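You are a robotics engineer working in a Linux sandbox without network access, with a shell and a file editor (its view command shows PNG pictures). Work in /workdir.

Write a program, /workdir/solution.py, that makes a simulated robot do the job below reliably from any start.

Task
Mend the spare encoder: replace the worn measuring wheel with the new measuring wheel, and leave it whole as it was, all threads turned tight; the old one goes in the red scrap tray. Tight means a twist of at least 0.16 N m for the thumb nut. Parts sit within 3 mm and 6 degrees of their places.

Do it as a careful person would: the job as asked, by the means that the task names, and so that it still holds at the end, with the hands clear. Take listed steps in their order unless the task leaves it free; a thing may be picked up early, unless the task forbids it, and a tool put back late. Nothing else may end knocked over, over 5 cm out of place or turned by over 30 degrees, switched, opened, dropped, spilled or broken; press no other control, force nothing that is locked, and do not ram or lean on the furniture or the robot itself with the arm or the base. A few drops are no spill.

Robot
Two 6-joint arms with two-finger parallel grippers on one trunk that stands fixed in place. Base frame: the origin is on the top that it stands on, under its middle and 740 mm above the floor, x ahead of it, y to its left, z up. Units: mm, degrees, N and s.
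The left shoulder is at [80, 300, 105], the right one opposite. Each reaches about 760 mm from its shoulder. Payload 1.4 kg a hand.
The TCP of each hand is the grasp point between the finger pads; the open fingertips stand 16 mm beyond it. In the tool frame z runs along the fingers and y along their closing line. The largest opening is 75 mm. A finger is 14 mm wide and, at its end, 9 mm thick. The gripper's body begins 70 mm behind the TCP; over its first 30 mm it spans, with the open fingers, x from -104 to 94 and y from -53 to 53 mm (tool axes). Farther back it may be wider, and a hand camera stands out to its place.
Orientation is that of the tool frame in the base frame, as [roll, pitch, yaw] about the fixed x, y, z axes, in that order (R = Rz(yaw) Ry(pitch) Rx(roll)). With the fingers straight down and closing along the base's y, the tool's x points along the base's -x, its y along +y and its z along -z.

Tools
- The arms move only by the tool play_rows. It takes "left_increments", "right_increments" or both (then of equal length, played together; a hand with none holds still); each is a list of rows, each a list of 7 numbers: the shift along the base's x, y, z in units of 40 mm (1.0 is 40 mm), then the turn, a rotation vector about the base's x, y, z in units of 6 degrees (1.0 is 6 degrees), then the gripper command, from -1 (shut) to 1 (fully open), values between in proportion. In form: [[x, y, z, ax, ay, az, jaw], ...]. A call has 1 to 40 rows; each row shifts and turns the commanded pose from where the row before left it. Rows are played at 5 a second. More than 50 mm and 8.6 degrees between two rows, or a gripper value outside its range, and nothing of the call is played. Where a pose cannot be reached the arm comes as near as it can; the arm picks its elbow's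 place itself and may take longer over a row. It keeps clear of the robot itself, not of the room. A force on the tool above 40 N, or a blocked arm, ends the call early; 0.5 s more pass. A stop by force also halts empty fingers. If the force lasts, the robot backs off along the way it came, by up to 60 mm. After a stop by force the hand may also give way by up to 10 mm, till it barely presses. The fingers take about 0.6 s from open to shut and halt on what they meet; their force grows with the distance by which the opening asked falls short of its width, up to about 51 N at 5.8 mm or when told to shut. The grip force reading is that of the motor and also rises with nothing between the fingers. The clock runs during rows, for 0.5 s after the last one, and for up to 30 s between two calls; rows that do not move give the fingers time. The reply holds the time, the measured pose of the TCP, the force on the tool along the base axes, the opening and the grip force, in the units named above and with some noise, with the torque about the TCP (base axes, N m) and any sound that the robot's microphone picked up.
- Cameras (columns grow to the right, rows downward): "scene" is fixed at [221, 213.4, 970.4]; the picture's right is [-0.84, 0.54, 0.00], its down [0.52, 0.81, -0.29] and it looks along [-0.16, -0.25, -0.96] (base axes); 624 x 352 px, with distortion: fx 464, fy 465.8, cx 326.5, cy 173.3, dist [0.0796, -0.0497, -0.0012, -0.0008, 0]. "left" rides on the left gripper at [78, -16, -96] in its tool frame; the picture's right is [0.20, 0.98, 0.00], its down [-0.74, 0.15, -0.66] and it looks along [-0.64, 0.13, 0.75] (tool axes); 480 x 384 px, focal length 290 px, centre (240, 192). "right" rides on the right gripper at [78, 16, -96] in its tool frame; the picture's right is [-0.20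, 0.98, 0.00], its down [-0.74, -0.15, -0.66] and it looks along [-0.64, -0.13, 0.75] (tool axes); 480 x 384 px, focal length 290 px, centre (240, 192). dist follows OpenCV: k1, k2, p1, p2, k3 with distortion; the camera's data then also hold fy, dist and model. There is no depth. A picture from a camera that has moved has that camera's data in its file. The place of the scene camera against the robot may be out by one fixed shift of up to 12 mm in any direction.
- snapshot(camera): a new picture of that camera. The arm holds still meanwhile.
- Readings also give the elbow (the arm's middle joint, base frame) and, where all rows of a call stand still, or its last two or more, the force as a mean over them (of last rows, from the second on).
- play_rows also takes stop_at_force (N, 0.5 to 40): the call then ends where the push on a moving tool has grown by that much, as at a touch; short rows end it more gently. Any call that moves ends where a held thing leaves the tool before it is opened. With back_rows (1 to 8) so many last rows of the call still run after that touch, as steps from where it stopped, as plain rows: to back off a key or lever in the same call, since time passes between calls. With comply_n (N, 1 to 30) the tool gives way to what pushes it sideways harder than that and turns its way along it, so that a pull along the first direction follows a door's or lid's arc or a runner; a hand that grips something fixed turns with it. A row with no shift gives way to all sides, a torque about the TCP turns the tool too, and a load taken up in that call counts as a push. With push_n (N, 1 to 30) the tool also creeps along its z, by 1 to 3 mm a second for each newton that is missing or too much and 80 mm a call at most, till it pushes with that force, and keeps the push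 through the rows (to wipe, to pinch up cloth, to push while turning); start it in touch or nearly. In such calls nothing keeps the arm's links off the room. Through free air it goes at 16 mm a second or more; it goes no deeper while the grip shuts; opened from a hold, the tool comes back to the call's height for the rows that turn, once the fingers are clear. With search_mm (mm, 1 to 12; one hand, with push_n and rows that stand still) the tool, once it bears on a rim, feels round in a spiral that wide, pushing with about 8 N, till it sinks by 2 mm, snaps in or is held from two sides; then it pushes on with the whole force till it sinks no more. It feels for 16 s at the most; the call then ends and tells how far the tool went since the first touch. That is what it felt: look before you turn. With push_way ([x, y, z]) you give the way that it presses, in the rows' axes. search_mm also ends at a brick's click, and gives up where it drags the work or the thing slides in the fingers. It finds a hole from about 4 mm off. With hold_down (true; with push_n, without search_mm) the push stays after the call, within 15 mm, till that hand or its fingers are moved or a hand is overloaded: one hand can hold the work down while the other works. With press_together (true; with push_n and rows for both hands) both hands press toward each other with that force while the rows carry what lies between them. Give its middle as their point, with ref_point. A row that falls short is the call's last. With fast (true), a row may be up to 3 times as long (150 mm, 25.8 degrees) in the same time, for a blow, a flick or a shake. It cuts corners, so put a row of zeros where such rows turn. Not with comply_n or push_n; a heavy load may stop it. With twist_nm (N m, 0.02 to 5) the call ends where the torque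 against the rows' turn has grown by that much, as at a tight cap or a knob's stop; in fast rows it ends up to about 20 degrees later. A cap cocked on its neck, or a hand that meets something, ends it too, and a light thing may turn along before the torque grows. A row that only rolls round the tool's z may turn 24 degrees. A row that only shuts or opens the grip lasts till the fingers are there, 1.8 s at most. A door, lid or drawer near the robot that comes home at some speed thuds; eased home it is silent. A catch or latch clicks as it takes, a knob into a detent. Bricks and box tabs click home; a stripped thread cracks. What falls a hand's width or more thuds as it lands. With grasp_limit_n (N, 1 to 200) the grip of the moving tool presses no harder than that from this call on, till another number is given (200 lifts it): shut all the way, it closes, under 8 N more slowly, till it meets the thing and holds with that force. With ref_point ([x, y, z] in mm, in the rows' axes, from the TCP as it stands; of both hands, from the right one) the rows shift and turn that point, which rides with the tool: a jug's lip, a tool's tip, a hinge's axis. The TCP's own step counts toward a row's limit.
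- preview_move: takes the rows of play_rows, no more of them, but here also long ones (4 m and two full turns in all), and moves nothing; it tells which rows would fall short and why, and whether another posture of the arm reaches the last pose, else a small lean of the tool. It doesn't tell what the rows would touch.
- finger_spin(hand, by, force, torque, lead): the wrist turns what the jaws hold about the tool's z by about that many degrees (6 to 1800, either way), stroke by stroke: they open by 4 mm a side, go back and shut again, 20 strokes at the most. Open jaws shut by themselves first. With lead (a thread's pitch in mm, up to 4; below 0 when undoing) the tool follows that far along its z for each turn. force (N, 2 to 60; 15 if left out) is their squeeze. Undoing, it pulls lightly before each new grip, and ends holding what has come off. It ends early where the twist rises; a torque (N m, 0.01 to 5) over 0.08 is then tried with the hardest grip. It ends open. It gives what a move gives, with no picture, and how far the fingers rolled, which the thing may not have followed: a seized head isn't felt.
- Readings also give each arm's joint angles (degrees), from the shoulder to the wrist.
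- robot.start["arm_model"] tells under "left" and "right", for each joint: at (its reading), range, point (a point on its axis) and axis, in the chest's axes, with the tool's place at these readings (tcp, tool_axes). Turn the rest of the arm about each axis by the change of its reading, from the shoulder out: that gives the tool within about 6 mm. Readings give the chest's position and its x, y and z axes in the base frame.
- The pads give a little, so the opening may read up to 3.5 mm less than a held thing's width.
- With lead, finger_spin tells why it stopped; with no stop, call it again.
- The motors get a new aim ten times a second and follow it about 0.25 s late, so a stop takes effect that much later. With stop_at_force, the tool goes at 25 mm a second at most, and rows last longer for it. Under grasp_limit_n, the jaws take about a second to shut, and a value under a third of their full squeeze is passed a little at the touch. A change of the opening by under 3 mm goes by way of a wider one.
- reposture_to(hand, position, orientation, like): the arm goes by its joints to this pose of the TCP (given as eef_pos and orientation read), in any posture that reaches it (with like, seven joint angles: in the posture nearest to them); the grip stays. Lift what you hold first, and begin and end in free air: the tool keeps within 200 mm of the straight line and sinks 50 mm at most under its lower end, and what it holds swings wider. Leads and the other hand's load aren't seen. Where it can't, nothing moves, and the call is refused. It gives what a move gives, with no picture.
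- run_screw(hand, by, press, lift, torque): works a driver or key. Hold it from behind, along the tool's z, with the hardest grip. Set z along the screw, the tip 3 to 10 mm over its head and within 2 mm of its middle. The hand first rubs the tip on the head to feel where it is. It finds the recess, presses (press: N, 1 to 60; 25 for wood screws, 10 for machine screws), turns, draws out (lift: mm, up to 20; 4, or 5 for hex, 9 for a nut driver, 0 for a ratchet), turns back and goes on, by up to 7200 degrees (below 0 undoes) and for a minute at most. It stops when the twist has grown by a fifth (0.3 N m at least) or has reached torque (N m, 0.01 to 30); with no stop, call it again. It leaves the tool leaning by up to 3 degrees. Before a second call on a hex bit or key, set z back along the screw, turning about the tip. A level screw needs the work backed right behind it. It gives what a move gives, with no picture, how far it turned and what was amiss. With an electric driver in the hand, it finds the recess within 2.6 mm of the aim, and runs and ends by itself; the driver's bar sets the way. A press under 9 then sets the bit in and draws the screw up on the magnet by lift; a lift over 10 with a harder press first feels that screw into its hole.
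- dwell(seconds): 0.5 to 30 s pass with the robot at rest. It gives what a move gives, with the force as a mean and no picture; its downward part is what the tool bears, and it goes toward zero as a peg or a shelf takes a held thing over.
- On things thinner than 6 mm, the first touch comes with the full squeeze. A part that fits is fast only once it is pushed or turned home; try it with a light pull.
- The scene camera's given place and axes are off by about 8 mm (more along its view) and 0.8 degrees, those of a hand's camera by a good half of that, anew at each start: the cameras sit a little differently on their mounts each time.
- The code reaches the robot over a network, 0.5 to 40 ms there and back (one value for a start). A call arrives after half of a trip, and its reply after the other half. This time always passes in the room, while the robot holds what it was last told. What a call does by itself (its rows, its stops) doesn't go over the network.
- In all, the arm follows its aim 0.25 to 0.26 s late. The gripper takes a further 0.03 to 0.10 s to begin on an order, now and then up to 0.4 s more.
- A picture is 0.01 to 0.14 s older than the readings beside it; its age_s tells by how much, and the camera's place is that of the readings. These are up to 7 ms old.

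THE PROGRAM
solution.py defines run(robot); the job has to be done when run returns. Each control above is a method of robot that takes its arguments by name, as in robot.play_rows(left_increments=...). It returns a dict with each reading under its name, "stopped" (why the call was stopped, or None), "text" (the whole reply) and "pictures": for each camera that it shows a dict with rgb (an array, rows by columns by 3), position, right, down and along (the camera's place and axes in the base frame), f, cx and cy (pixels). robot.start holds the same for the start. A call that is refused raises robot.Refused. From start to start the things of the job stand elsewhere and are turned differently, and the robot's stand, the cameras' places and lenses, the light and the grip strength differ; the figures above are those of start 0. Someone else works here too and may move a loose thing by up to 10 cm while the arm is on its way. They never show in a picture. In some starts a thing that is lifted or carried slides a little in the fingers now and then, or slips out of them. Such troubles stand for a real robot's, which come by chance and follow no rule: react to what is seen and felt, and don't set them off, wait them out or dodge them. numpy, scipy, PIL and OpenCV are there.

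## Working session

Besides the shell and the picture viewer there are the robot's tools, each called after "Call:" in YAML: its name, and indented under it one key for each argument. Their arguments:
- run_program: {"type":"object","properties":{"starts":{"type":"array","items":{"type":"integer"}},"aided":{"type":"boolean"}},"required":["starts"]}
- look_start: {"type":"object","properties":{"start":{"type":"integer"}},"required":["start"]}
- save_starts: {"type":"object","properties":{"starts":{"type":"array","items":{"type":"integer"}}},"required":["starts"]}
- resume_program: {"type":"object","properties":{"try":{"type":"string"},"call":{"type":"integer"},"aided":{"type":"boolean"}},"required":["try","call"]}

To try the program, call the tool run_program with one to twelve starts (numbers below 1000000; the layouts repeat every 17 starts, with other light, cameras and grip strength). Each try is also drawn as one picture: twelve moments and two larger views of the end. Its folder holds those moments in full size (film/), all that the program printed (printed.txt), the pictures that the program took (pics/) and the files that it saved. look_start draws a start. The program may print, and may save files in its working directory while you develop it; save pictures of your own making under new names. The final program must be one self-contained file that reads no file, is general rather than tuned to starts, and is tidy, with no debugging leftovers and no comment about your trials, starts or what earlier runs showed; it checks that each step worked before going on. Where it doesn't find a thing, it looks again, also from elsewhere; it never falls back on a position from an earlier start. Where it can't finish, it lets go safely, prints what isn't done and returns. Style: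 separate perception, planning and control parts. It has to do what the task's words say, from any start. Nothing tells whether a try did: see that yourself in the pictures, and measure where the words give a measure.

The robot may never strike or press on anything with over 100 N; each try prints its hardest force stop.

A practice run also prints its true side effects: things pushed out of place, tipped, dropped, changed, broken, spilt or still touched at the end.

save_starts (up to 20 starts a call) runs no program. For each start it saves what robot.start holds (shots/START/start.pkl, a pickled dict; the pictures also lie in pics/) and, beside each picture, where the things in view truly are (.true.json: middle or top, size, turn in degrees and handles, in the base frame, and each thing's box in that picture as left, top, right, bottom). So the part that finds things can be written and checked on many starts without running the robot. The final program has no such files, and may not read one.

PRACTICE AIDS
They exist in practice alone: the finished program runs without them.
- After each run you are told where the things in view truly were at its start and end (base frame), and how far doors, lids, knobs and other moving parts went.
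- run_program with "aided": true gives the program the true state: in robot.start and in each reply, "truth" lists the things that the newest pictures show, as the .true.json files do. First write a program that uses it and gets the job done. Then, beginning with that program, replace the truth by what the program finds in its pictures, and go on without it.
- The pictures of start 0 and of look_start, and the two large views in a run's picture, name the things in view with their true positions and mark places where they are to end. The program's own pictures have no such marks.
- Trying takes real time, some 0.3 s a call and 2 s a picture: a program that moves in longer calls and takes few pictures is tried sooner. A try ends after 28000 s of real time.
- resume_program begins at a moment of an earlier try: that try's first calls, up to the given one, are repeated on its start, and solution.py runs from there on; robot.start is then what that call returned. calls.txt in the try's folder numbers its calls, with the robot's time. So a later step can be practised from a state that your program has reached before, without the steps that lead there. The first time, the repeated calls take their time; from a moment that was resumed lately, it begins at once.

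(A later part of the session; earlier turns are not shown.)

```bash
cd /workdir; cat src/c_models.py
```

```text
# =====================================================================================
# Perception: the shapes of the fingers, the encoder and its parts
# =====================================================================================

@dataclass(frozen=True)
class Part:
    """A turned part.  Its frame lies in the middle of its underside."""
    name: str
    colour: str
    solids: tuple           # upright cylinders: radius, foot, top
    rings: tuple            # circles that show sharply from above: radius, height, side, channel, sign
    outline: tuple          # cylinders whose outlines show from any side: radius, foot, top, channel, sign
    hollows: tuple          # dark circles on its ends: radius, height, channel
    tilts: tuple            # at which it can rest on a flat top
    seat: float             # height of its underside on the encoder
    tip_height: float       # of the fingertips above its underside, in the usual grip
    grip_width: float
    grip_lean: float = 0.0  # leaning fingers let the arm reach higher
    tyre: tuple = ()        # a dark band that shows from the side: radius, height, half width
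    hex_bore: bool = False
    either_way_up: bool = False

    @property
    def radius(self):
        return max(solid[0] for solid in self.solids)

    @property
    def height(self):
        return self.solids[-1][2]

    @property
    def tipping_angle(self):
        """The tilt from which it still falls back on its underside."""
        return float(np.degrees(np.arctan2(self.solids[0][0], self.height / 2)))

    def width_when(self, place):
        """A part that is more on its side than upright is gripped where it is widest."""
        return self.grip_width if tilt_of(place) < 45 else 2 * self.radius

    def middle(self, place):
        return carry(place, (0, 0, self.height / 2))

    def lowest(self, place):
        return min(carry(place, cylinder_points(*solid))[:, 2].min() for solid in self.solids)

    def footing(self, place):
        """The spot under its middle on the level that bears it."""
        return np.r_[self.middle(place)[:2], self.lowest(place)]

    def settled(self, found):
        """A measured pose, made exactly level if the part seems to lie on one of its ends."""
        if is_upright(found):
            return pose(place_of(found))
        return self.set_on(self.footing(found), pose(turn=(180, 0, 0))) if tilt_of(found) > 165 else found

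    def set_on(self, place, attitude):
        """The pose, turned like this one, in which the part rests on a place."""
        return nudged(attitude, place - self.footing(attitude))


@dataclass(frozen=True)
class Tray:
    name: str = "scrap tray"
    colour: str = "red"
    radius: float = 62.0
    height: float = 28.0
    floor: float = 4.0


TRAY = Tray()
NEW_WHEEL = Part("new wheel", "steel", solids=((31.5, 0.0, 12.0), (12.0, 12.0, 24.0)),
                 rings=((26.4, 11.9, "all", "light", 1), (30.4, 9.6, "near", "light", -1),
                        (31.4, 4.8, "near", "light", 1)),
                 outline=((29.8, 0.2, 11.8, "light", 0), (11.8, 13.2, 23.7, "light", 0)),
                 hollows=((26.4, 11.9, "light"), (6.3, 24.0, "light"), (6.3, 0.0, "light")), tilts=(0, 90, 180),
                 seat=66.0, tip_height=13.1, grip_width=24.0, grip_lean=8.0, tyre=(29.5, 6.0, 2.4), hex_bore=True)
WORN_WHEEL = replace(NEW_WHEEL, name="worn wheel", colour="dull", rings=NEW_WHEEL.rings[:1], either_way_up=True)
WASHER = Part("washer", "brass", solids=((15.0, 0.0, 10.0),),
              rings=((14.55, 9.2, "far", "gold", -1), (14.55, 0.7, "near", "gold", -1)),
              outline=((14.1, 0.3, 9.7, "gold", -1),), hollows=((4.3, 0.0, "light"), (4.3, 10.0, "light")),
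              tilts=(0, 90), seat=90.0, tip_height=1.3, grip_width=29.0, either_way_up=True)
NUT = Part("thumb nut", "black", solids=((10.0, 0.0, 8.0), (16.5, 8.0, 21.0)),
           rings=((15.5, 20.9, "far", "light", 1), (15.9, 8.1, "near", "light", 1)),
           outline=((8.8, 0.2, 6.0, "shade", 1), (15.7, 8.3, 20.8, "shade", 1)), hollows=((4.0, 0.0, "shade"),),
           tilts=(0, 39, 90, 180), seat=100.0, tip_height=6.0, grip_width=33.5)
BORE_APOTHEM = 6.0

FOOT_PLATE_HALF = (33.0, 100.0)        # of the plate under each arm
FOOT_SOLIDS = ((42.0, 0.0, 150.0),)
TRUNK_SOLIDS = ((42.0, 0.0, 40.0), (34.0, 40.0, 100.0), (22.0, 100.0, 200.0), (22.0, 200.0, 400.0))
PLATE_HALF, PLATE_TOP = (47.6, 59.6), 10.0
PLATE_SCREWS = [(38.1 * i, 50.1 * k) for i in (-1, 1) for k in (-1, 1)]
GLAND_REACH, GLAND_TOP = 50.0, 44.0     # the cable gland points at one of the plate's long sides
ENCODER_SOLIDS = ((37.0, 10.0, 22.0), (29.0, 22.0, 57.0), (10.0, 57.0, 66.0), (7.0, 66.0, 89.0), (4.0, 89.0, 110.0))
SHAFT_TOP, STUD_TOP = 86.0, 110.0      # where a wheel bears whose flats do not match, and one that is off centre
THREAD_START, PITCH = 107.0, 1.25      # where the nut's underside stands once it has taken the thread

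# A finger's outline as its camera sees it, in tool axes, y counted outwards from its pad.
FINGER_OUTLINE = np.array([[-57.3, 2.7, -44.7], [-7.6, -0.37, 12.06], [5.2, 0.22, 15.83],
                           [6.7, 2.58, 15.14], [6.75, 7.46, -12.42], [6.9, 20.3, -43.4]])
FINGER_REACH, PAD_MIDDLE = 16.0, 10.0


def designed_mount(side):
    """The hand camera's pose in the tool frame, as designed."""
    k = 1 if side == "left" else -1
    return pose_from_axes((78.25, -16.2 * k, -96.0), (0.2032 * k, 0.9791, 0.001),
                          (-0.7385, 0.153 * k, -0.6566), (-0.643, 0.1335 * k, 0.7543))


def finger_outlines(opening):
    return [FINGER_OUTLINE * [1, side, 1] + [0, side * opening / 2, 0] for side in (-1, 1)]


def finger_model(opening):
    edges = []
    for side, corners in zip((-1, 1), finger_outlines(opening)):
        outwards = [(0, -side, 0), (0, -side, 0), (0, 0, 1), (0, side, 0), (0, side, 0)]
        edges += [line_edge(corners[k], corners[k + 1], outwards[k], count, "light", 1, 0.3 if k == 2 else 0.15)
                  for k, count in enumerate((14, 5, 3, 7, 10))]
    return lambda eye: edges


def bore_edges():
    corners = direction(np.arange(-30.0, 331, 60)) * BORE_APOTHEM / np.cos(np.pi / 6) + [0, 0, NEW_WHEEL.height]
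    return [line_edge(corners[k], corners[k + 1], direction(60.0 * k), 5, "light", 1, 0.2) for k in range(6)]


def unhidden(edges, eye, solids):
    return [edge.only(~behind_cylinders(edge.points, eye, solids)) for edge in edges]


def encoder_solids(stack):
    """The cylinders of the encoder and of the (part, height) pairs on its spindle."""
    return [*ENCODER_SOLIDS, *((radius, foot + height, top + height)
                               for part, height in stack for radius, foot, top in part.solids)]


def part_model(part, others=()):
    return lambda eye: unhidden([ring_edge(eye, *ring) for ring in part.rings], eye, [*part.solids, *others])


def outline_model(part):
    """A part as it shows from any side."""
    def model(eye):
        edges = [edge for cylinder in part.outline for edge in outline_edges(eye, *cylinder)]
        edges += [ring_edge(eye, radius, height, "all", channel, 1, int(1.5 * radius) + 10)
                  for radius, height, channel in part.hollows
                  if (eye[2] - height) * (1 if height else -1) > 0.25 * length(eye)]
        if part.tyre and abs(eye[2]) < 0.7 * length(eye):
            edges += tyre_edges(eye, *part.tyre)
        return unhidden(edges, eye, part.solids)
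    return model


def encoder_model(stack):
    """The encoder with these (part, height) pairs on its spindle."""
    def model(eye):
        edges = [ring_edge(eye, 36.8, 21.9, "far", "blue", 1), ring_edge(eye, 36.5, 10.5, "near", "blue", 1)]
        for axis, sign in ((0, 1), (0, -1), (1, 1), (1, -1)):
            outward, along = np.eye(3)[axis] * sign, np.eye(3)[1 - axis] * PLATE_HALF[1 - axis]
            middle = outward * PLATE_HALF[axis] + [0, 0, 2.9 if eye[axis] * sign > PLATE_HALF[axis] else 8.4]
            edges.append(line_edge(middle - along, middle + along, outward, 24, "blue", -1, 0.05))
        edges += [ring_edge(eye, 4.75, 12.6, "all", "blue", 1, 8, screw) for screw in PLATE_SCREWS]
        if stack and stack[0][1] < stack[0][0].seat + 3:      # a wheel above its seat may be cocked
            wheel, height = stack[0]
            edges += [ring_edge(eye, radius, level + height, *kind) for radius, level, *kind in wheel.rings[:2]]
        else:
            edges.append(ring_edge(eye, 10.2, 65.5, "near", "light", -1, 32))
        return unhidden(edges, eye, encoder_solids(stack))
    return model


def cover_fingers(picture, mount, opening):
    for corners in finger_outlines(opening):
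        root = corners[[0, 5]] + [0, 0, -25]
        picture.cover(carry(inverse(mount), corners[:5]))
        picture.cover(carry(inverse(mount), np.vstack([corners[[0, 4, 5]], root])))
    picture.covered[int(0.83 * picture.size[1]):] = True


def cover_solids(picture, camera, place, solids):
    for solid in solids:
        picture.cover(carry(inverse(camera) @ place, cylinder_points(*solid)))


def find_mount(picture, side, opening):
    """The hand camera's true pose in the tool frame, from where it sees the open fingers."""
    camera, model = designed_mount(side), finger_model(opening)
    picture.covered[int(0.83 * picture.size[1]):] = True
    fits = []
    for depth in (-10, 0, 10):
        start = swing_onto_edges(picture, camera, model, pose(camera[:3, 2] * depth), 24)
        fits.append(fit_model(picture, camera, model, start, (5, 3, 5, 0.35, 0.35, 0.35), (12, 8, 5, 3, 2, 1.5),
                              np.eye(4), place_of(camera)))
    best = best_of(fits)
    return Fit(inverse(best.pose) @ camera, best.share, best.support)


def best_of(fits):
    return max(fits, key=lambda fit: fit.support)


def find_encoder(picture, camera, expected, stack):
    """Fit the encoder near where it is expected or, failing that, in a ring of places round there."""
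    model = encoder_model(stack)

    def near(place, span):
        def fit(start, reaches):
            return fit_model(picture, camera, model, start, (12, 12, 12, 3, 3, 4), reaches, place, place_of(camera))

        coarse = best_of(fit(start, (14, 10, 6, 4, 2.5, 1.5, 1.5))
                         for start in (place, swing_onto_edges(picture, camera, model, place, span)))
        # The wheel's rings are easily taken for one another, which tilts the fit.
        starts = [place] + [nudged(coarse.pose, turn=tilt * camera[:3, 0]) for tilt in (-2, 2)]
        return best_of([coarse] + [fit(start, (3, 2, 1.5, 1.5)) for start in starts])

    fit = near(expected, 60)
    if fit.share > 0.8:
        return fit
    return best_of([fit] + [near(nudged(expected, 27 * direction(angle)), 30) for angle in np.arange(0.0, 360, 45)])


def find_part(picture, camera, part, expected, doubt, span):
    """Fit a part's rings, starting within span pixels of where it is expected."""
    model = part_model(part)
    starts = [expected, swing_onto_edges(picture, camera, model, expected, span, 1.5)]
    return best_of(fit_model(picture, camera, model, start, (*doubt, 0.01), (6, 4, 3, 2, 1.5), expected)
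                   for start in starts)


def find_outline(picture, camera, part, expected, span, turn_doubt=4):
    """Fit a part's outline near where it is expected; the support counts clear edges less the missing ones."""
    model, eye, middle = outline_model(part), place_of(camera), part.middle(expected)
    sight = part.middle(swing_onto_edges(picture, camera, model, expected, span, 2.0)) - eye
    seen_at = eye + sight * (middle[2] - eye[2]) / sight[2]
    start = nudged(expected, seen_at - middle)
    found = fit_model(picture, camera, model, start, (12, 12, 9, *[turn_doubt] * 3), (8, 5, 3, 2), start, seen_at).pose
    clearness = agreement(picture, camera, model, found, 1.2, 0.3)
    return Fit(found, clearness.sum() / max(len(clearness), 1), (clearness - 0.3).sum())


def find_lying(views, part, place):
    """Pose of a part that lies any way up near a place, or None; the (picture, camera) views are taken in turn."""
    def oddness(found):
        """Parts mostly lie on the flat, in one of their resting attitudes."""
        unsteady = min(abs(tilt_of(found) - tilt) for tilt in part.tilts)
        above = part.lowest(found) - place[2]
        return np.interp(unsteady, (6, 14), (0, 4)) + np.interp(above, (-30, -20, -8, 6, 30), (40, 8, 0, 0, 4))

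    turns = [(0, 0, 0), (0, 180, 0)] + [tilt * direction(angle) for tilt in (35, 65, 90, 120, 150)
                                        for angle in np.arange(0.0, 360, 15 if tilt == 90 else 45)]
    guesses = [(0.0, part.set_on(place, pose(turn=turn))) for turn in turns]
    for count, view in enumerate(views):
        span, turn_doubt = (24, 4) if count else (44, 15)
        fits = [(score, find_outline(*view, part, found, span, turn_doubt)) for score, found in guesses]
        guesses = sorted(((score + fit.support - oddness(fit.pose), fit.pose) for score, fit in fits),
                         key=lambda guess: -guess[0])[:12]
        print("lying", part.name, [(round(s), round(tilt_of(f)), round(bearing(f[:3, 2]))) for s, f in guesses[:7]], part.footing(guesses[0][1]), [round(f.share, 2) for _, f in fits if f.pose is guesses[0][1]])  # DEBUG
        if guesses[0][0] < 7 * (count + 1):
            return None
    found = guesses[0][1]
    same_both_ways = len(part.solids) == 1
    return found @ pose((0, 0, part.height), (180, 0, 0)) if same_both_ways and tilt_of(found) > 90 else found


def find_held(picture, mount, part, hold):
    """A part's pose in the tool frame; it may have slid or swung between the pads.

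    Depth and tilt show only faintly, so the former pose is kept as long as it suits the picture.
    """
    model = part_model(part)

    def clearness(place):
        return agreement(picture, mount, model, place, 1.2, 0.3).sum()

    def fit(swing, span):
        expected = nudged(hold, turn=(0, swing, 0), pivot=(0, 0, PAD_MIDDLE))
        return best_of(fit_model(picture, mount, model, start, (3, 0.7, 2, 1.5, 5, 0.01), (6, 4, 3, 2, 1.5), expected,
                                 (0, 0, PAD_MIDDLE))
                       for start in (expected, swing_onto_edges(picture, mount, model, expected, span, 1.5)))

    best = fit(0, 16)
    if best.share < 0.8:
        best = best_of([best] + [fit(swing, 24) for swing in (-40, -26, -13, 13, 26, 40)])
    return replace(best, pose=hold) if clearness(hold) > 0.75 * clearness(best.pose) else best


def find_on_spindle(picture, camera, encoder, part):
    """The height at which a part sits on the encoder's spindle, straight or cocked, or None."""
    heights = np.arange(part.seat, STUD_TOP + 1, 3.0)
    fit = best_of(fit_model(picture, camera, part_model(part, [(4.0, 0.0, STUD_TOP - height)]), raised(encoder, height),
                            (1, 1, 3, 4, 4, 0.01), (4, 2.5, 1.5)) for height in heights)
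    print("spindle", part.name, difference(raised(encoder, part.seat), fit.pose), round(fit.share, 2), fit.support)  # DEBUG
    return max(fit.pose[2, 3], part.seat) if fit.share > 0.55 else None


def find_bore(picture, camera, place):
    """A wheel's pose turned so that its x points at a flat of the bore, and how clearly that shows."""
    def model(eye):
        return bore_edges()

    def contrast(fit):
        return agreement(picture, camera, model, fit.pose, 0.4, 0.5).sum()

    fits = [fit_model(picture, camera, model, place @ pose(turn=(0, 0, angle)), (0.7, 0.7, 0.7, 0.01, 0.01, 15),
                      (3, 2, 1.5, 1.2)) for angle in (-20, 0, 20)]
    best = max(fits, key=contrast)
    return nudged(place, turn=(0, 0, difference(place, best.pose)[5])), contrast(best)
```

```bash
cd /workdir; grep -h "^Map" runs/065_start434/printed.txt; echo; grep -h "modelled gap" runs/06[34]_*/trace.txt | awk '{n=$NF; $NF=""; print $0, n}' | sort | awk '{k=$4" "$5; if ($4=="washer") k="washer"; a[k]=a[k]" "$NF} END{for (k in a) print k, a[k]}'
```

```text
Map left [147. 272.  12.] tilt 0 toward 0  -- -25 --  -8 -- -28 -- -58 -- -58 -- -28 --  -8 -- -25
Map left [147. 272.  12.] tilt 15 toward 135  -- -10 --   7 -- -28 -- -43 OK -46 OK  -8 --   1 -- -18
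Map left [147. 272.  12.] tilt 15 toward 180  --  -7 --   8 -- -17 -- -39 -- -39 OK -17 --   8 --  -7
Map left [147. 272.  12.] tilt 15 toward 225  -- -18 --   1 OK  -8 -- -46 -- -43 OK -28 --   7 -- -10
Map left [147. 272.  12.] tilt 30 toward 135  --  12 OK  12 -- -11 -- -21 OK -15 OK  18 OK  16 --  -2
Map left [147. 272.  12.] tilt 30 toward 180  OK  14 OK  14 OK  11 -- -11 OK -11 OK  11 OK  14 OK  14
Map left [147. 272.  12.] tilt 30 toward 225  --  -2 OK  16 OK  18 -- -15 -- -21 OK -11 OK  12 OK  16
Map left [147. 272.  12.] tilt 45 toward 135  --  17 OK  15 OK  17 OK  12 OK  18 OK  20 o.  19 --  15
Map left [147. 272.  12.] tilt 45 toward 180  o.  18 o.  18 OK  19 OK  22 OK  22 OK  19 o.  18 o.  18
Map left [147. 272.  12.] tilt 45 toward 225  --  15 o.  19 OK  20 OK  18 OK  12 OK  17 OK  15 OK  19
Map right [147. 272.  12.] tilt 0 toward 0  -- -58 -- -56 -- -15 -- -13 -- -28 -- -59 -- -63 -- -67
Map right [147. 272.  12.] tilt 15 toward 0  -- -56 -- -38 --  -1 -- -22 -- -25 -- -58 -- -55 -- -58
Map right [147. 272.  12.] tilt 15 toward 45  -- -43 -- -37 --   3 --  -3 -- -20 -- -48 -- -47 -- -51
Map right [147. 272.  12.] tilt 15 toward 90  -- -40 -- -39 --  -7 --   3 -- -10 -- -47 -- -46 -- -46
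Map right [147. 272.  12.] tilt 30 toward 0  -- -46 -- -12 --  -0 -- -15 -- -35 -- -55 -- -52 -- -32
Map right [147. 272.  12.] tilt 30 toward 45  -- -18 --  -5 --  17 --  15 --  -6 -- -27 -- -23 -- -24
Map right [147. 272.  12.] tilt 30 toward 90  -- -10 -- -10 --  14 --  15 --  14 -- -15 -- -17 -- -23
Map right [147. 272.  12.] tilt 45 toward 0  OK -17 OK -12 OK  -4 --  -6 -- -25 -- -28 -- -35 -- -10
Map right [147. 272.  12.] tilt 45 toward 45  o.  16 --  20 --  20 --  19 --  16 --   6 --   8 --  10
Map right [147. 272.  12.] tilt 45 toward 90  --  24 --  21 --  18 --  19 --  18 --  20 --  18 --  14

new wheel  -0.7 10.8 12.6 13.6 14.7 15.4 15.9 17.6 19.4 19.7 20.3 20.4 20.7 20.9 22.8 24.6 25.0 25.4 29.3 34.0 4.3 40.7 40.7 42.8 42.9 43.9 45.2 48.6 51.3 6.2 9.0 9.9
worn wheel  16.3 22.9
washer  10.6 21.1 32.4 35.2 35.7 39.6 40.9 42.0 43.2 44.4 45.0 45.0 45.0 45.1 45.3 45.7 46.4 46.5 46.7 46.9 47.7 48.3 48.6 49.3 57.4
thumb nut  24.9 31.0 32.3 33.4 33.6 33.8 35.7 35.9 36.0 36.1 36.2 36.2 36.4 36.8 37.3 37.4 38.2 39.2 39.6 42.4 42.8 44.1 54.4
```

```bash
cd /workdir; for r in 063_start432 064_start449; do echo == $r; grep -n "^##" runs/$r/trace.txt | grep -A200 "set down" | grep -v "rise\|fix" | sed -n 1,70p | cut -c1-200; done
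```

```text
== 063_start432
146:## set down [216.3 147.8  -6.2] 0
168:## miss [-0.7 -0.6 -0.3 -0.2  0.2  0.2] 0.0
173:## hover left [267.9  74.   17.6] heading 0 lean 0 rank 0
182:## set down [268.   74.4  -2.3] 0
206:## miss [ 0.7 -0.1 -0.2  0.1 -0.   0.2] 0.0
210:## hover right [ 217.  -128.9   34. ] heading 0 lean 8 rank 0
213:## held worn wheel 1.0 33 [ 3.   0.  29.8] [-8.   0.1]
214:## bore in hand 2.6 18.3
215:## spot scrap tray [ 216.  -128.6    0. ] 0.79
227:## set down [ 216.6 -128.1    2. ] 0
237:## table worn wheel [ 215.3 -130.5    2.1] 1 102 1.0 48
238:## spot scrap tray [ 224.3 -123.3    0. ] 0.44
242:## hover left [ 40.5 164.7  29.9] heading 45 lean 8 rank 0
245:## table new wheel [ 37.5 164.3   1.6] 0 121 0.92 79
249:## hover left [ 38.7 163.   31.7] heading 57 lean -10 rank 2
251:## modelled gap new wheel 9.9
255:## table new wheel [ 40.4 167.7  -3.1] 1 -137 0.97 71
260:## miss [ 3.3  6.4 -5.1  1.2 -1.4 -0.6] 5.4
266:## Setback: the fingers did not get down to the new wheel.
273:## hover left [ 40.4 167.7 115.1] heading -60 lean 0 rank 0
276:## spot new wheel [ 33.5 154.5   0. ] 0.44
278:## hover left [ 33.5 154.5 118.2] heading 90 lean 0 rank 0
281:## spot new wheel [ 39.7 167.1   0. ] 0.75
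282:## lying new wheel [(33, 14, -142), (25, 22, -146), (23, 50, 36), (18, 23, -171), (18, 164, 53), (15, 127, -169), (15, 156, 14)] [ 28.9 161.   -2.8] [np.float64(0.52)]
283:## lying new wheel [(110, 1, -89), (102, 1, -100), (73, 4, -170), (32, 167, 41), (22, 158, 40), (13, 151, 150), (13, 160, 9)] [ 41.7 168.1  -0.6] [np.float64(0.75)]
289:## hover left [ 40.3 167.4  29.9] heading -44 lean -10 rank 1
292:## table new wheel [ 30.9 163.5   0.7] 1 30 1.0 71
301:## hover left [ 32.1 163.8  31.1] heading -54 lean 8 rank 0
303:## modelled gap new wheel 10.8
307:## table new wheel [ 33.6 162.1  -0.4] 0 112 0.8 68
308:## miss [-11.1 -16.7 -39.8  -0.4   2.2  -0.4] 10.2
311:## Setback: the fingers did not get down to the new wheel.
345:## hover left [ 33.6 162.1 117.8] heading -60 lean 0 rank 0
348:## spot new wheel [ 30.  159.4   0. ] 0.65
350:## hover left [ 30.  159.4 118.2] heading 90 lean 0 rank 0
353:## spot new wheel [ 39. 166.   0.] 0.75
354:## lying new wheel [(73, 1, 34), (30, 24, -165), (28, 23, -146), (22, 162, 44), (15, 41, 36), (13, 141, -92), (12, 122, -131)] [ 30.4 162.1   2.5] [np.float64(0.72)]
355:## lying new wheel [(152, 1, -46), (58, 12, -176), (53, 20, -148), (34, 162, 36), (22, 154, 7), (19, 159, 38), (15, 150, -90)] [ 41.4 167.8  -0.3] [np.float64(0.76)]
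373:## hover left [ 34.5 148.7  29.7] heading 39 lean 24 rank 8
376:## table new wheel [ 28.5 162.9   1.7] 2 40 0.9 72
384:## hooked [ 0.4 -0.6 -2.2  0.2 -0.4 -0.1] 7.9 [-0. -1.  0.]
395:## Setback: the new wheel had first to be drawn out of a corner.
400:## hover left [ 33.  156.5 119.9] heading -60 lean 0 rank 0
403:## spot new wheel [ 38.2 158.7   0. ] 0.57
405:## hover left [ 38.2 158.7 118.2] heading 90 lean 0 rank 0
408:## spot new wheel [ 46.4 165.6   0. ] 0.74
409:## lying new wheel [(75, 1, 30), (21, 166, 33), (19, 161, 85), (18, 24, -144), (15, 154, 36), (15, 64, 3), (13, 25, -167)] [ 37.6 160.3   2.9] [np.float64(0.74)]
410:## lying new wheel [(152, 1, -36), (96, 1, -82), (48, 13, -169), (35, 167, 44), (24, 160, 116), (18, 162, 121), (13, 148, -75)] [ 48.1 167.2  -0.1] [np.float64(0.75)]
545:## hover right [ 58.4 154.9 116.4] heading -102 lean -10 rank 23
548:## spot new wheel [ 46.6 164.9   0. ] 0.68
633:## hover right [  9.6 140.6 109.6] heading -65 lean 22 rank 27
636:## spot new wheel [ 47.  167.6   0. ] 0.78
637:## lying new wheel [(91, 1, -16), (42, 168, 163), (41, 22, 159), (39, 25, 178), (37, 14, -132), (36, 157, 14), (35, 153, 6)] [ 47.3 168.5   5.2] [np.float64(0.83)]
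638:## lying new wheel [(156, 1, -45), (102, 1, -135), (100, 1, -59), (55, 174, 151), (42, 19, -172), (37, 158, 11), (36, 154, 6)] [ 46.8 167.8   1.9] [np.float64(0.69)]
661:## hover right [ 44.9 164.7  33.1] heading -30 lean 22 rank 21
664:## table new wheel [ 48.4 167.7   2.2] 1 -80 0.91 75
731:## hover left [ 48.4 167.7 120.4] heading 60 lean 0 rank 0
734:## spot new wheel [ 46.4 164.4   0. ] 0.73
736:## hover left [ 46.4 164.4 118.2] heading -75 lean 0 rank 0
739:## spot new wheel [ 35.2 155.5   0. ] 0.6
740:## lying new wheel [(90, 1, -77), (53, 14, 179), (46, 13, 94), (31, 28, 143), (24, 161, 143), (23, 168, 174), (22, 166, 110)] [ 47.4 167.1  -0.2] [np.float64(0.82)]
741:## lying new wheel [(86, 6, 18), (81, 14, -161), (38, 165, 61), (38, 164, 40), (34, 166, 79), (26, 165, 113), (25, 159, 168)] [ 49.1 165.6  -8. ] [np.float64(0.28)]
974:## hover left [ 39.3 143.5  25.1] heading -88 lean -10 rank 0
977:## table new wheel [ 33.7 160.7   4. ] 1 14 0.99 70
981:## hooked [-7.6 -5.7 -9.2  0.1  2.   0.6] 6.8 [-0.3 -1.   0. ]
1012:## hover right [ 53.9 157.1 120.4] heading -102 lean -10 rank 23
1015:## spot new wheel [ 44.9 162.8   0. ] 0.71
1118:## hover right [  7.9 138.3 109.6] heading -65 lean 22 rank 32
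1121:## spot new wheel [ 45.2 165.8   0. ] 0.78
1122:## lying new wheel [(90, 0, -60), (47, 18, 153), (41, 24, 174), (37, 156, 8), (37, 167, 150), (37, 155, 1), (36, 158, -49)] [ 46.1 166.7   5.6] [np.float64(0.82)]
== 064_start449
149:## set down [227.1 136.9  -7.7] 0
171:## miss [-0.7 -0.5  1.3 -0.2 -0.2  0. ] 0.0
176:## hover left [278.3  61.8  15.8] heading 0 lean 0 rank 0
185:## set down [277.   62.8  -2.6] 0
209:## miss [-0.8 -0.2  0.9 -0.   0.2  0. ] 0.0
213:## hover right [ 224.6 -139.    32.9] heading 0 lean 8 rank 0
216:## held worn wheel 1.0 33 [ 3.4  0.  28.7] [-8.1  0.2]
217:## bore in hand -0.5 20.4
218:## spot scrap tray [ 224.9 -138.3    0. ] 0.79
230:## set down [ 224.5 -137.6    2.2] 0
240:## table worn wheel [ 223.6 -140.9    2.2] 0 116 1.0 48
241:## spot scrap tray [ 234.7 -132.3    0. ] 0.43
245:## hover left [ 49.3 156.2  29.9] heading 45 lean 8 rank 0
248:## table new wheel [ 46.6 155.2   1.3] 0 178 0.93 80
250:## hover left [ 45.8 156.3  31.3] heading 54 lean 8 rank 0
252:## modelled gap new wheel 4.3
256:## table new wheel [ 45.4 154.8   1.2] 0 155 0.92 73
260:## miss [  1.3   2.8 -11.6   0.9  -0.3  -0. ] 8.9
262:## Setback: the fingers did not get down to the new wheel.
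265:## hover left [ 45.4 154.8 119.4] heading -60 lean 0 rank 0
268:## spot new wheel [ 41.2 151.2   0. ] 0.66
270:## hover left [ 41.2 151.2 118.2] heading 90 lean 0 rank 0
273:## spot new wheel [ 47.1 155.7   0. ] 0.75
274:## lying new wheel [(78, 0, 71), (26, 25, -168), (24, 166, 26), (15, 134, 140), (15, 23, -146), (13, 155, 37), (13, 135, -82)] [ 41.  153.3   2.3] [np.float64(0.75)]
275:## lying new wheel [(167, 1, -70), (41, 17, -171), (40, 161, 38), (34, 19, -143), (11, 143, -79), (10, 138, 145), (-8, 154, 42)] [ 49.5 158.1   0.9] [np.float64(0.81)]
280:## hover left [ 50.7 159.   31.1] heading -45 lean 8 rank 0
283:## table new wheel [ 43.8 153.2   2. ] 1 77 0.89 78
285:## hover left [ 45.1 153.6  32.4] heading -51 lean 8 rank 0
287:## modelled gap new wheel 9.0
291:## table new wheel [ 42.1 153.    1.7] 1 60 0.86 70
295:## miss [ 0.8  0.1 -0.   0.2 -0.2  0. ] 0.0
300:## held new wheel 0.86 62 [ 0.7  0.1 29.1] [-6.7 -0.2]
301:## bore in hand -0.0 25.6
305:## held new wheel 1.0 54 [-9.8  0.8 29.4] [23.2 -1.2]
306:## bore in hand -0.8 13.6
308:## Setback: the new wheel has slid in the fingers.
311:## hover left [315.  137.2  30.8] heading -74 lean -24 rank 0
320:## set down [316.8 142.7  -2.3] 1
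331:## hover left [315.6 143.4  29.9] heading 0 lean 8 rank 0
334:## table new wheel [319.9 148.7  -2.6] 1 -53 0.93 80
336:## hover left [318.9 149.9  27.7] heading -16 lean 8 rank 0
338:## modelled gap new wheel 51.3
342:## table new wheel [320.9 149.5  -3.7] 0 -41 0.95 80
346:## miss [ 0.2  0.2  0.6  0.1 -0.1  0.1] 0.0
351:## held new wheel 0.99 71 [ 2.5  0.  29. ] [-7.9 -0.1]
352:## bore in hand 0.4 21.5
356:## held new wheel 0.9 66 [ 2.5  0.  29. ] [-7.9 -0.2]
357:## bore in hand -0.6 26.7
362:## held new wheel 0.94 67 [ 2.5  0.  29. ] [-7.9 -0.1]
363:## bore in hand -0.1 26.4
365:## miss [-0.  -0.4 -0.2 -0.   0.1 -0.2]
381:## gap -0.7 [-0.3  0.5 49.7  0.5  0.   0. ]
389:## spindle new wheel [-0.1 -0.1 -0.1  0.1  0.4 -0. ] 0.93 78
391:## hover left [277.   62.8  17.3] heading 0 lean 0 rank 0
394:## table washer [276.3  63.8  -5.5] 0 -25 0.94 45
396:## hover left [276.3  63.8  11.9] heading 0 lean 0 rank 0
398:## modelled gap washer 43.2
402:## table washer [276.3  63.2  -5.9] 0 0 0.96 46
410:## miss [ 0.1  1.2  1.9  0.1  0.1 -0. ] 7.6
420:## held washer 1.0 28 [-2.7  0.  16.9] [ 0.6 -0. ]
424:## held washer 0.93 26 [-3.3  0.1 16.7] [1.7 0.1]
431:## held washer 1.0 28 [-3.3  0.1 16.7] [1.7 0.1]
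434:## miss [ 0.7 -0.2 -0.1  0.1  0.1  0. ]
438:## gap 19.2 [ 0.3 -0.1  5.8  0.   0.1 -0.1]
440:## gap 19.5 [ 0.5 -1.1  5.5  0.6 -0.1  0.3]
446:## held washer 1.0 28 [-3.1  0.  16.4] [1.7 0.1]
452:## held washer 1.0 28 [-3.1  0.  16.4] [1.7 0.1]
454:## miss [0.3 1.2 0.7 0.3 0.4 0. ]
465:## gap -0.8 [-0.2  0.2 25.8  0.9  0.1  0.1]
473:## spindle washer [ 0.5  0.3 -0.5 -0.  -0.2  0. ] 0.89 40
```

```bash
cd /workdir; sed -n 240,312p runs/063_start432/trace.txt | cut -c1-260; echo; sed -n 245,262p runs/064_start449/trace.txt | cut -c1-260; ls runs/063_start432 runs/063_start432/film
```

```text
195 travel<travel<go_to_rest<use<reach_for_loose<tak t357.8 r d[ 102.5 -162.9   51.3   -5.     7.6  -48.7] p[305.4, -294.2, 124.5] o[177.2, -0.6, 178.3] F[-2.4, 0.6, -1.7] Mz0.03 w38.4 g0.1 
196 preview<route<hover<reach_for_loose<take_from_ta every row is in reach
## hover left [ 40.5 164.7  29.9] heading 45 lean 8 rank 0
197 travel<travel<hover<reach_for_loose<take_from_ta t362.2 l d[-279.4 -134.1  -40.4   -8.8   -4.2  -57.8] p[23.9, 147.5, 76.2] o[-178.0, 12.0, 124.2] F[0.9, -1.6, 1.4] Mz-0.02 w40.5 g0.1 
198 look<sight_on_table<take_from_table<take<fit<per left 
## table new wheel [ 37.5 164.3   1.6] 0 121 0.92 79
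199 preview<route<hover<take_from_table<take<fit<per left hand would fall short: row 4, 5, 7 (row 4: the arm would meet the robot's body; short by 4.0 mm and 0.0 degrees; no clear posture reaches the last pose from here; it does with the tool turned by 
200 preview<route<hover<take_from_table<take<fit<per left hand would fall short: row 5 (row 5: the arm would meet the robot's body; short by 4.0 mm and 0.0 degrees; another posture of the arm reaches the last pose)
201 preview<route<hover<take_from_table<take<fit<per every row is in reach
## hover left [ 38.7 163.   31.7] heading 57 lean -10 rank 2
202 travel<travel<hover<take_from_table<take<fit<per t364.1 l d[-1.8 -1.8 -8.2 14.2 11.6 10.3] p[21.6, 149.0, 65.7] o[-178.5, -6.2, 133.6] F[-1.6, 3.1, -1.4] Mz-0.04 w40.5 g0.2 
## modelled gap new wheel 9.9
203 _steer<lower<take_from_table<take<fit<persist t364.9 l d[  0.9  -1.  -12.   -0.2   0.3  -0.9] p[22.1, 145.5, 56.6] o[-177.9, -6.0, 133.5] F[-1.1, -1.0, 2.4] Mz0.01 w40.5 g0.0 
204 _steer<lower<take_from_table<take<fit<persist t365.6 l d[ 0.5  1.4 -2.9  0.2  0.1 -0.8] p[22.6, 147.2, 53.4] o[-178.0, -6.1, 132.9] F[-1.7, -2.3, 2.5] Mz0.07 w40.5 g0.2 
205 look<sight_on_table<take_from_table<take<fit<per left 
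## table new wheel [ 40.4 167.7  -3.1] 1 -137 0.97 71
206 _steer<lower<lower_round<take_from_table<take<fi t366.5 l d[ 2.2  2.7 -6.   0.1  0.  -0.4] p[24.0, 148.5, 48.6] o[-177.8, -6.1, 132.6] F[-2.4, -1.3, 2.0] Mz0.04 w40.5 g0.1 
207 _steer<lower<lower_round<take_from_table<take<fi t367.2 l d[ 1.2  1.8 -6.   0.2 -0.1 -0.2] p[23.3, 147.5, 43.8] o[-177.2, -6.1, 132.4] F[-0.9, -3.2, 6.0] Mz-0.04 w40.4 g0.0 
208 _steer<lower<lower_round<take_from_table<take<fi t368.0 l d[ 1.7  2.5 -6.   0.4 -0.4 -0.1] p[22.3, 144.6, 38.4] o[-176.0, -6.1, 132.5] F[-4.8, -2.9, 2.5] Mz0.07 w40.1 g0.0 
209 _steer<lower<lower_round<take_from_table<take<fi t368.7 l d[ 2.4  4.5 -6.   1.  -1.  -0.3] p[22.5, 144.7, 37.3] o[-176.1, -6.3, 132.6] F[-1.8, -2.1, 2.7] Mz0.06 w40.1 g0.0 left hand out of reach, approached as far as the arm can: row 1 (row 1: the arm woul
## miss [ 3.3  6.4 -5.1  1.2 -1.4 -0.6] 5.4
210 relax<ease_off<lower_round<take_from_table<take< t369.4 l d[0.  0.  6.4 0.  0.  0. ] p[22.9, 145.1, 37.5] o[-176.1, -6.3, 132.4] F[-3.5, -1.2, -1.8] Mz0.05 w40.1 g0.1 
211 ease_off<lower_round<take_from_table<take<fit<pe t370.2 l d[0.  0.  1.5 0.  0.  0. ] p[22.9, 145.1, 37.5] o[-176.1, -6.3, 132.4] F[-4.4, -1.4, -0.9] Mz0.08 w40.1 g0.0 
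212 ease_off<lower_round<take_from_table<take<fit<pe t370.9 l d[0.  0.  1.5 0.  0.  0. ] p[23.0, 145.1, 37.8] o[-176.1, -6.4, 132.6] F[-1.4, -4.8, -3.6] Mz0.03 w39.9 g0.0 
213 ease_off<lower_round<take_from_table<take<fit<pe t371.7 l d[0.  0.  1.5 0.  0.  0. ] p[23.0, 144.9, 38.3] o[-176.0, -6.4, 132.6] F[-2.2, -4.4, -2.6] Mz0.07 w40.3 g0.0 
214 ease_off<lower_round<take_from_table<take<fit<pe t372.4 l d[0.  0.  1.5 0.  0.  0. ] p[22.6, 144.8, 39.2] o[-176.1, -6.4, 132.4] F[-1.0, -1.3, -2.6] Mz0.02 w40.3 g0.1 
## Setback: the fingers did not get down to the new wheel.
215 rise<withdraw<free_hand<persist t373.8 l d[ 0.   0.  27.8  0.   0.   0. ] p[26.7, 150.1, 67.3] o[-177.9, -6.6, 132.3] F[-0.4, -0.7, -3.0] Mz0.05 w40.0 g0.0 
216 preview<route<hover<study<reach_for_loose<take_f left hand would fall short: row 2, 3, 4, 5, 6 (row 2: the arm would meet the robot's body; short by 16.0 mm and 15.0 degrees; another posture of the arm reaches the last pose)
217 preview<route<hover<study<reach_for_loose<take_f left hand would fall short: row 2, 3, 4, 5, 6 (row 2: the arm would meet the robot's body; short by 16.0 mm and 15.0 degrees; another posture of the arm reaches the last pose)
218 preview<route<hover<study<reach_for_loose<take_f left hand would fall short: row 2, 3, 4, 5, 6 (row 2: the arm would meet the robot's body; short by 12.0 mm and 15.0 degrees; another posture of the arm reaches the last pose)
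219 preview<route<hover<study<reach_for_loose<take_f left hand would fall short: row 2, 3, 4, 5, 6, 7, 8, 9, 10, 11, 12, 13, 14, 15, 16 (row 2: the arm would meet the robot's body; short by 18.0 mm and 15.0 degrees; another posture of the arm reaches th
220 preview<route<hover<study<reach_for_loose<take_f every row is in reach
## hover left [ 40.4 167.7 115.1] heading -60 lean 0 rank 0
221 travel<travel<hover<study<reach_for_loose<take_f t378.9 l d[   2.     7.6   42.6   -4.3  -15.1 -116.6] p[29.9, 161.6, 113.2] o[172.6, -0.4, 16.2] F[0.7, -2.2, 1.1] Mz0.05 w74.9 g0.1 
222 look<study<reach_for_loose<take_from_table<take< left 
## spot new wheel [ 33.5 154.5   0. ] 0.44
223 preview<route<hover<study<reach_for_loose<take_f every row is in reach
## hover left [ 33.5 154.5 118.2] heading 90 lean 0 rank 0
224 travel<travel<hover<study<reach_for_loose<take_f t384.7 l d[ -6.8 -13.2   3.1  -4.2  11.5 148.2] p[25.1, 148.2, 117.3] o[-179.2, 1.9, 163.3] F[-1.6, -0.1, 0.4] Mz0.0 w74.9 g0.1 
225 look<study<reach_for_loose<take_from_table<take< left 
## spot new wheel [ 39.7 167.1   0. ] 0.75
## lying new wheel [(33, 14, -142), (25, 22, -146), (23, 50, 36), (18, 23, -171), (18, 164, 53), (15, 127, -169), (15, 156, 14)] [ 28.9 161.   -2.8] [np.float64(0.52)]
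## lying new wheel [(110, 1, -89), (102, 1, -100), (73, 4, -170), (32, 167, 41), (22, 158, 40), (13, 151, 150), (13, 160, 9)] [ 41.7 168.1  -0.6] [np.float64(0.75)]
226 preview<route<hover<reach_for_loose<take_from_ta left hand would fall short: row 8, 9, 10, 11, 12, 13, 14, 15 (row 8: the arm would meet the robot's body; short by 13.0 mm and 17.0 degrees; no clear posture reaches the last pose from here; it does w
227 preview<route<hover<reach_for_loose<take_from_ta left hand would fall short: row 8, 9, 10, 11, 12, 13, 14, 15 (row 8: the arm would meet the robot's body; short by 7.0 mm and 12.0 degrees; another posture of the arm reaches the last pose)
228 preview<route<hover<reach_for_loose<take_from_ta left hand would fall short: row 8, 9, 10, 11, 12, 13, 14, 15 (row 8: the arm would meet the robot's body; short by 7.0 mm and 12.0 degrees; another posture of the arm reaches the last pose)
229 preview<route<hover<reach_for_loose<take_from_ta left hand would fall short: row 8, 9, 10, 11, 12, 13, 14, 15 (row 8: the arm would meet the robot's body; short by 5.0 mm and 12.0 degrees; another posture of the arm reaches the last pose)
230 preview<route<hover<reach_for_loose<take_from_ta every row is in reach
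## hover left [ 40.3 167.4  29.9] heading -44 lean -10 rank 1
231 travel<travel<hover<reach_for_loose<take_from_ta t395.2 l d[   6.7   12.9  -38.3   13.6  -15.4 -131.9] p[31.0, 164.7, 81.3] o[173.8, -8.9, 32.5] F[1.7, 0.5, -0.8] Mz0.09 w39.9 g0.0 
232 look<sight_on_table<take_from_table<take<fit<per left 
## table new wheel [ 30.9 163.5   0.7] 1 30 1.0 71
233 preview<route<hover<take_from_table<take<fit<per left hand would fall short: row 1 (row 1: the arm would meet the robot's body; short by 4.0 mm and 1.0 degrees; another posture of the arm reaches the last pose)
234 preview<route<hover<take_from_table<take<fit<per left hand would fall short: row 1 (row 1: the arm would meet the robot's body; short by 4.0 mm and 1.0 degrees; another posture of the arm reaches the last pose)
235 preview<route<hover<take_from_table<take<fit<per left hand would fall short: row 1 (row 1: the arm would meet the robot's body; short by 4.0 mm and 1.0 degrees; another posture of the arm reaches the last pose)
236 preview<route<hover<take_from_table<take<fit<per left hand would fall short: row 1, 2, 6 (row 1: the arm would meet the robot's body; short by 4.0 mm and 1.0 degrees; another posture of the arm reaches the last pose)
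237 preview<route<hover<take_from_table<take<fit<per left hand would fall short: row 1 (row 1: the arm would meet the robot's body; short by 4.0 mm and 1.0 degrees; another posture of the arm reaches the last pose)
238 preview<route<hover<take_from_table<take<fit<per left hand would fall short: row 1 (row 1: the arm would meet the robot's body; short by 4.0 mm and 1.0 degrees; another posture of the arm reaches the last pose)
239 preview<route<hover<take_from_table<take<fit<per left hand would fall short: row 1 (row 1: the arm would meet the robot's body; short by 4.0 mm and 1.0 degrees; another posture of the arm reaches the last pose)
240 preview<route<hover<take_from_table<take<fit<per every row is in reach
## hover left [ 32.1 163.8  31.1] heading -54 lean 8 rank 0
241 travel<travel<hover<take_from_table<take<fit<per t397.5 l d[ -8.1  -3.5  -8.8  -9.2  14.6 -13.6] p[29.8, 164.9, 78.2] o[172.9, 6.7, 19.2] F[2.2, 0.8, 10.5] Mz0.08 w39.9 g0.3 
## modelled gap new wheel 10.8
242 _steer<lower<take_from_table<take<fit<persist t398.2 l d[ -9.5 -10.  -12.    1.5   1.8  -0.7] p[29.2, 162.8, 76.2] o[175.2, 4.8, 19.0] F[3.5, 3.6, 23.2] Mz-0.03 w39.9 g1.0 
243 _steer<lower<take_from_table<take<fit<persist t399.0 l d[ -0.5   0.  -12.   -0.4   2.3  -0.3] p[30.2, 163.8, 74.4] o[175.3, 6.0, 19.0] F[-0.1, 0.9, 35.6] Mz0.1 w39.9 g0.0 
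244 look<sight_on_table<take_from_table<take<fit<per left 
## table new wheel [ 33.6 162.1  -0.4] 0 112 0.8 68
## miss [-11.1 -16.7 -39.8  -0.4   2.2  -0.4] 10.2
245 relax<ease_off<lower_round<take_from_table<take< t399.9 l d[ 0.   0.  11.2  0.   0.   0. ] p[30.0, 162.7, 75.6] o[175.3, 6.3, 18.6] F[0.2, 2.9, 28.7] Mz0.09 w40.0 g0.3 
246 ease_off<lower_round<take_from_table<take<fit<pe t400.7 l d[0.  0.  1.5 0.  0.  0. ] p[29.8, 162.9, 76.3] o[175.4, 6.2, 18.3] F[1.3, 2.9, 23.0] Mz-0.02 w40.1 g0.3 
## Setback: the fingers did not get down to the new wheel.
247 preview<route<go_to_rest<persist left hand would fall short: row 1, 2, 3, 4, 5, 6, 7, 8, 9, 10, 11, 12, 13, 14, 15, 16, 17, 18, 19 (row 1: the arm would meet the robot's body; short by 6.0 mm and 1.0 degrees; another posture of the a

## hover left [ 49.3 156.2  29.9] heading 45 lean 8 rank 0
199 travel<travel<hover<reach_for_loose<take_from_ta t348.3 l d[-278.8 -131.5  -40.4   -7.4   -3.8  -57.8] p[26.3, 145.1, 79.8] o[-179.2, 12.9, 123.1] F[0.7, -2.5, 1.8] Mz-0.03 w40.1 g0.1 
200 look<sight_on_table<take_from_table<take<fit<per left 
## table new wheel [ 46.6 155.2   1.3] 0 178 0.93 80
201 preview<route<hover<take_from_table<take<fit<per every row is in reach
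## hover left [ 45.8 156.3  31.3] heading 54 lean 8 rank 0
202 travel<travel<hover<take_from_table<take<fit<per t349.8 l d[-3.5  0.1 -8.6 -0.2  0.7  7.4] p[22.4, 144.4, 72.2] o[-178.8, 13.2, 129.8] F[0.6, -1.7, 1.4] Mz-0.03 w40.1 g0.1 
## modelled gap new wheel 4.3
203 _steer<lower<take_from_table<take<fit<persist t350.6 l d[ -1.    3.7 -12.    0.4   1.   -0.3] p[21.9, 147.7, 64.9] o[-178.2, 13.0, 130.1] F[0.0, -2.4, 9.3] Mz-0.07 w39.7 g0.5 
204 _steer<lower<take_from_table<take<fit<persist t351.3 l d[ -0.7   1.4 -11.5   0.5   0.6  -0.4] p[18.1, 145.5, 51.1] o[-177.2, 12.4, 129.8] F[0.5, -4.2, 6.1] Mz-0.05 w39.6 g0.0 
205 look<sight_on_table<take_from_table<take<fit<per left 
## table new wheel [ 45.4 154.8   1.2] 0 155 0.92 73
206 grip<take_from_table<take<fit<persist t352.6 l d[0. 0. 0. 0. 0. 0.] p[19.6, 146.9, 50.8] o[-177.5, 12.4, 129.7] F[-2.1, -2.8, 6.5] Mz0.01 w32.6 g0.1 
207 _steer<lower<lower_round<take_from_table<take<fi t353.3 l d[ 0.1  1.6 -6.   0.5  0.  -0.1] p[19.6, 147.0, 49.6] o[-177.6, 12.3, 129.6] F[-2.5, -2.9, 9.1] Mz0.01 w32.3 g0.0 
208 _steer<lower<lower_round<take_from_table<take<fi t354.1 l d[ 0.  0. -6.  0.  0.  0.] p[18.5, 146.4, 48.0] o[-177.2, 12.3, 129.7] F[-3.3, -2.0, 18.0] Mz0.07 w32.3 g0.1 
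## miss [  1.3   2.8 -11.6   0.9  -0.3  -0. ] 8.9
209 relax<ease_off<lower_round<take_from_table<take< t354.8 l d[0.  0.  9.9 0.  0.  0. ] p[18.5, 146.3, 49.7] o[-177.0, 12.2, 129.7] F[-0.9, 0.1, 5.9] Mz0.0 w32.3 g0.0 
## Setback: the fingers did not get down to the new wheel.
runs/063_start432:
calls.txt
film
film.png
log.pkl
pics
printed.txt
solution.py
trace.txt

runs/063_start432/film:
00_0s.png
01_26s.png
02_67s.png
03_109s.png
04_164s.png
05_247s.png
06_344s.png
07_490s.png
08_678s.png
09_798s.png
10_940s.png
11_1064s.png
```

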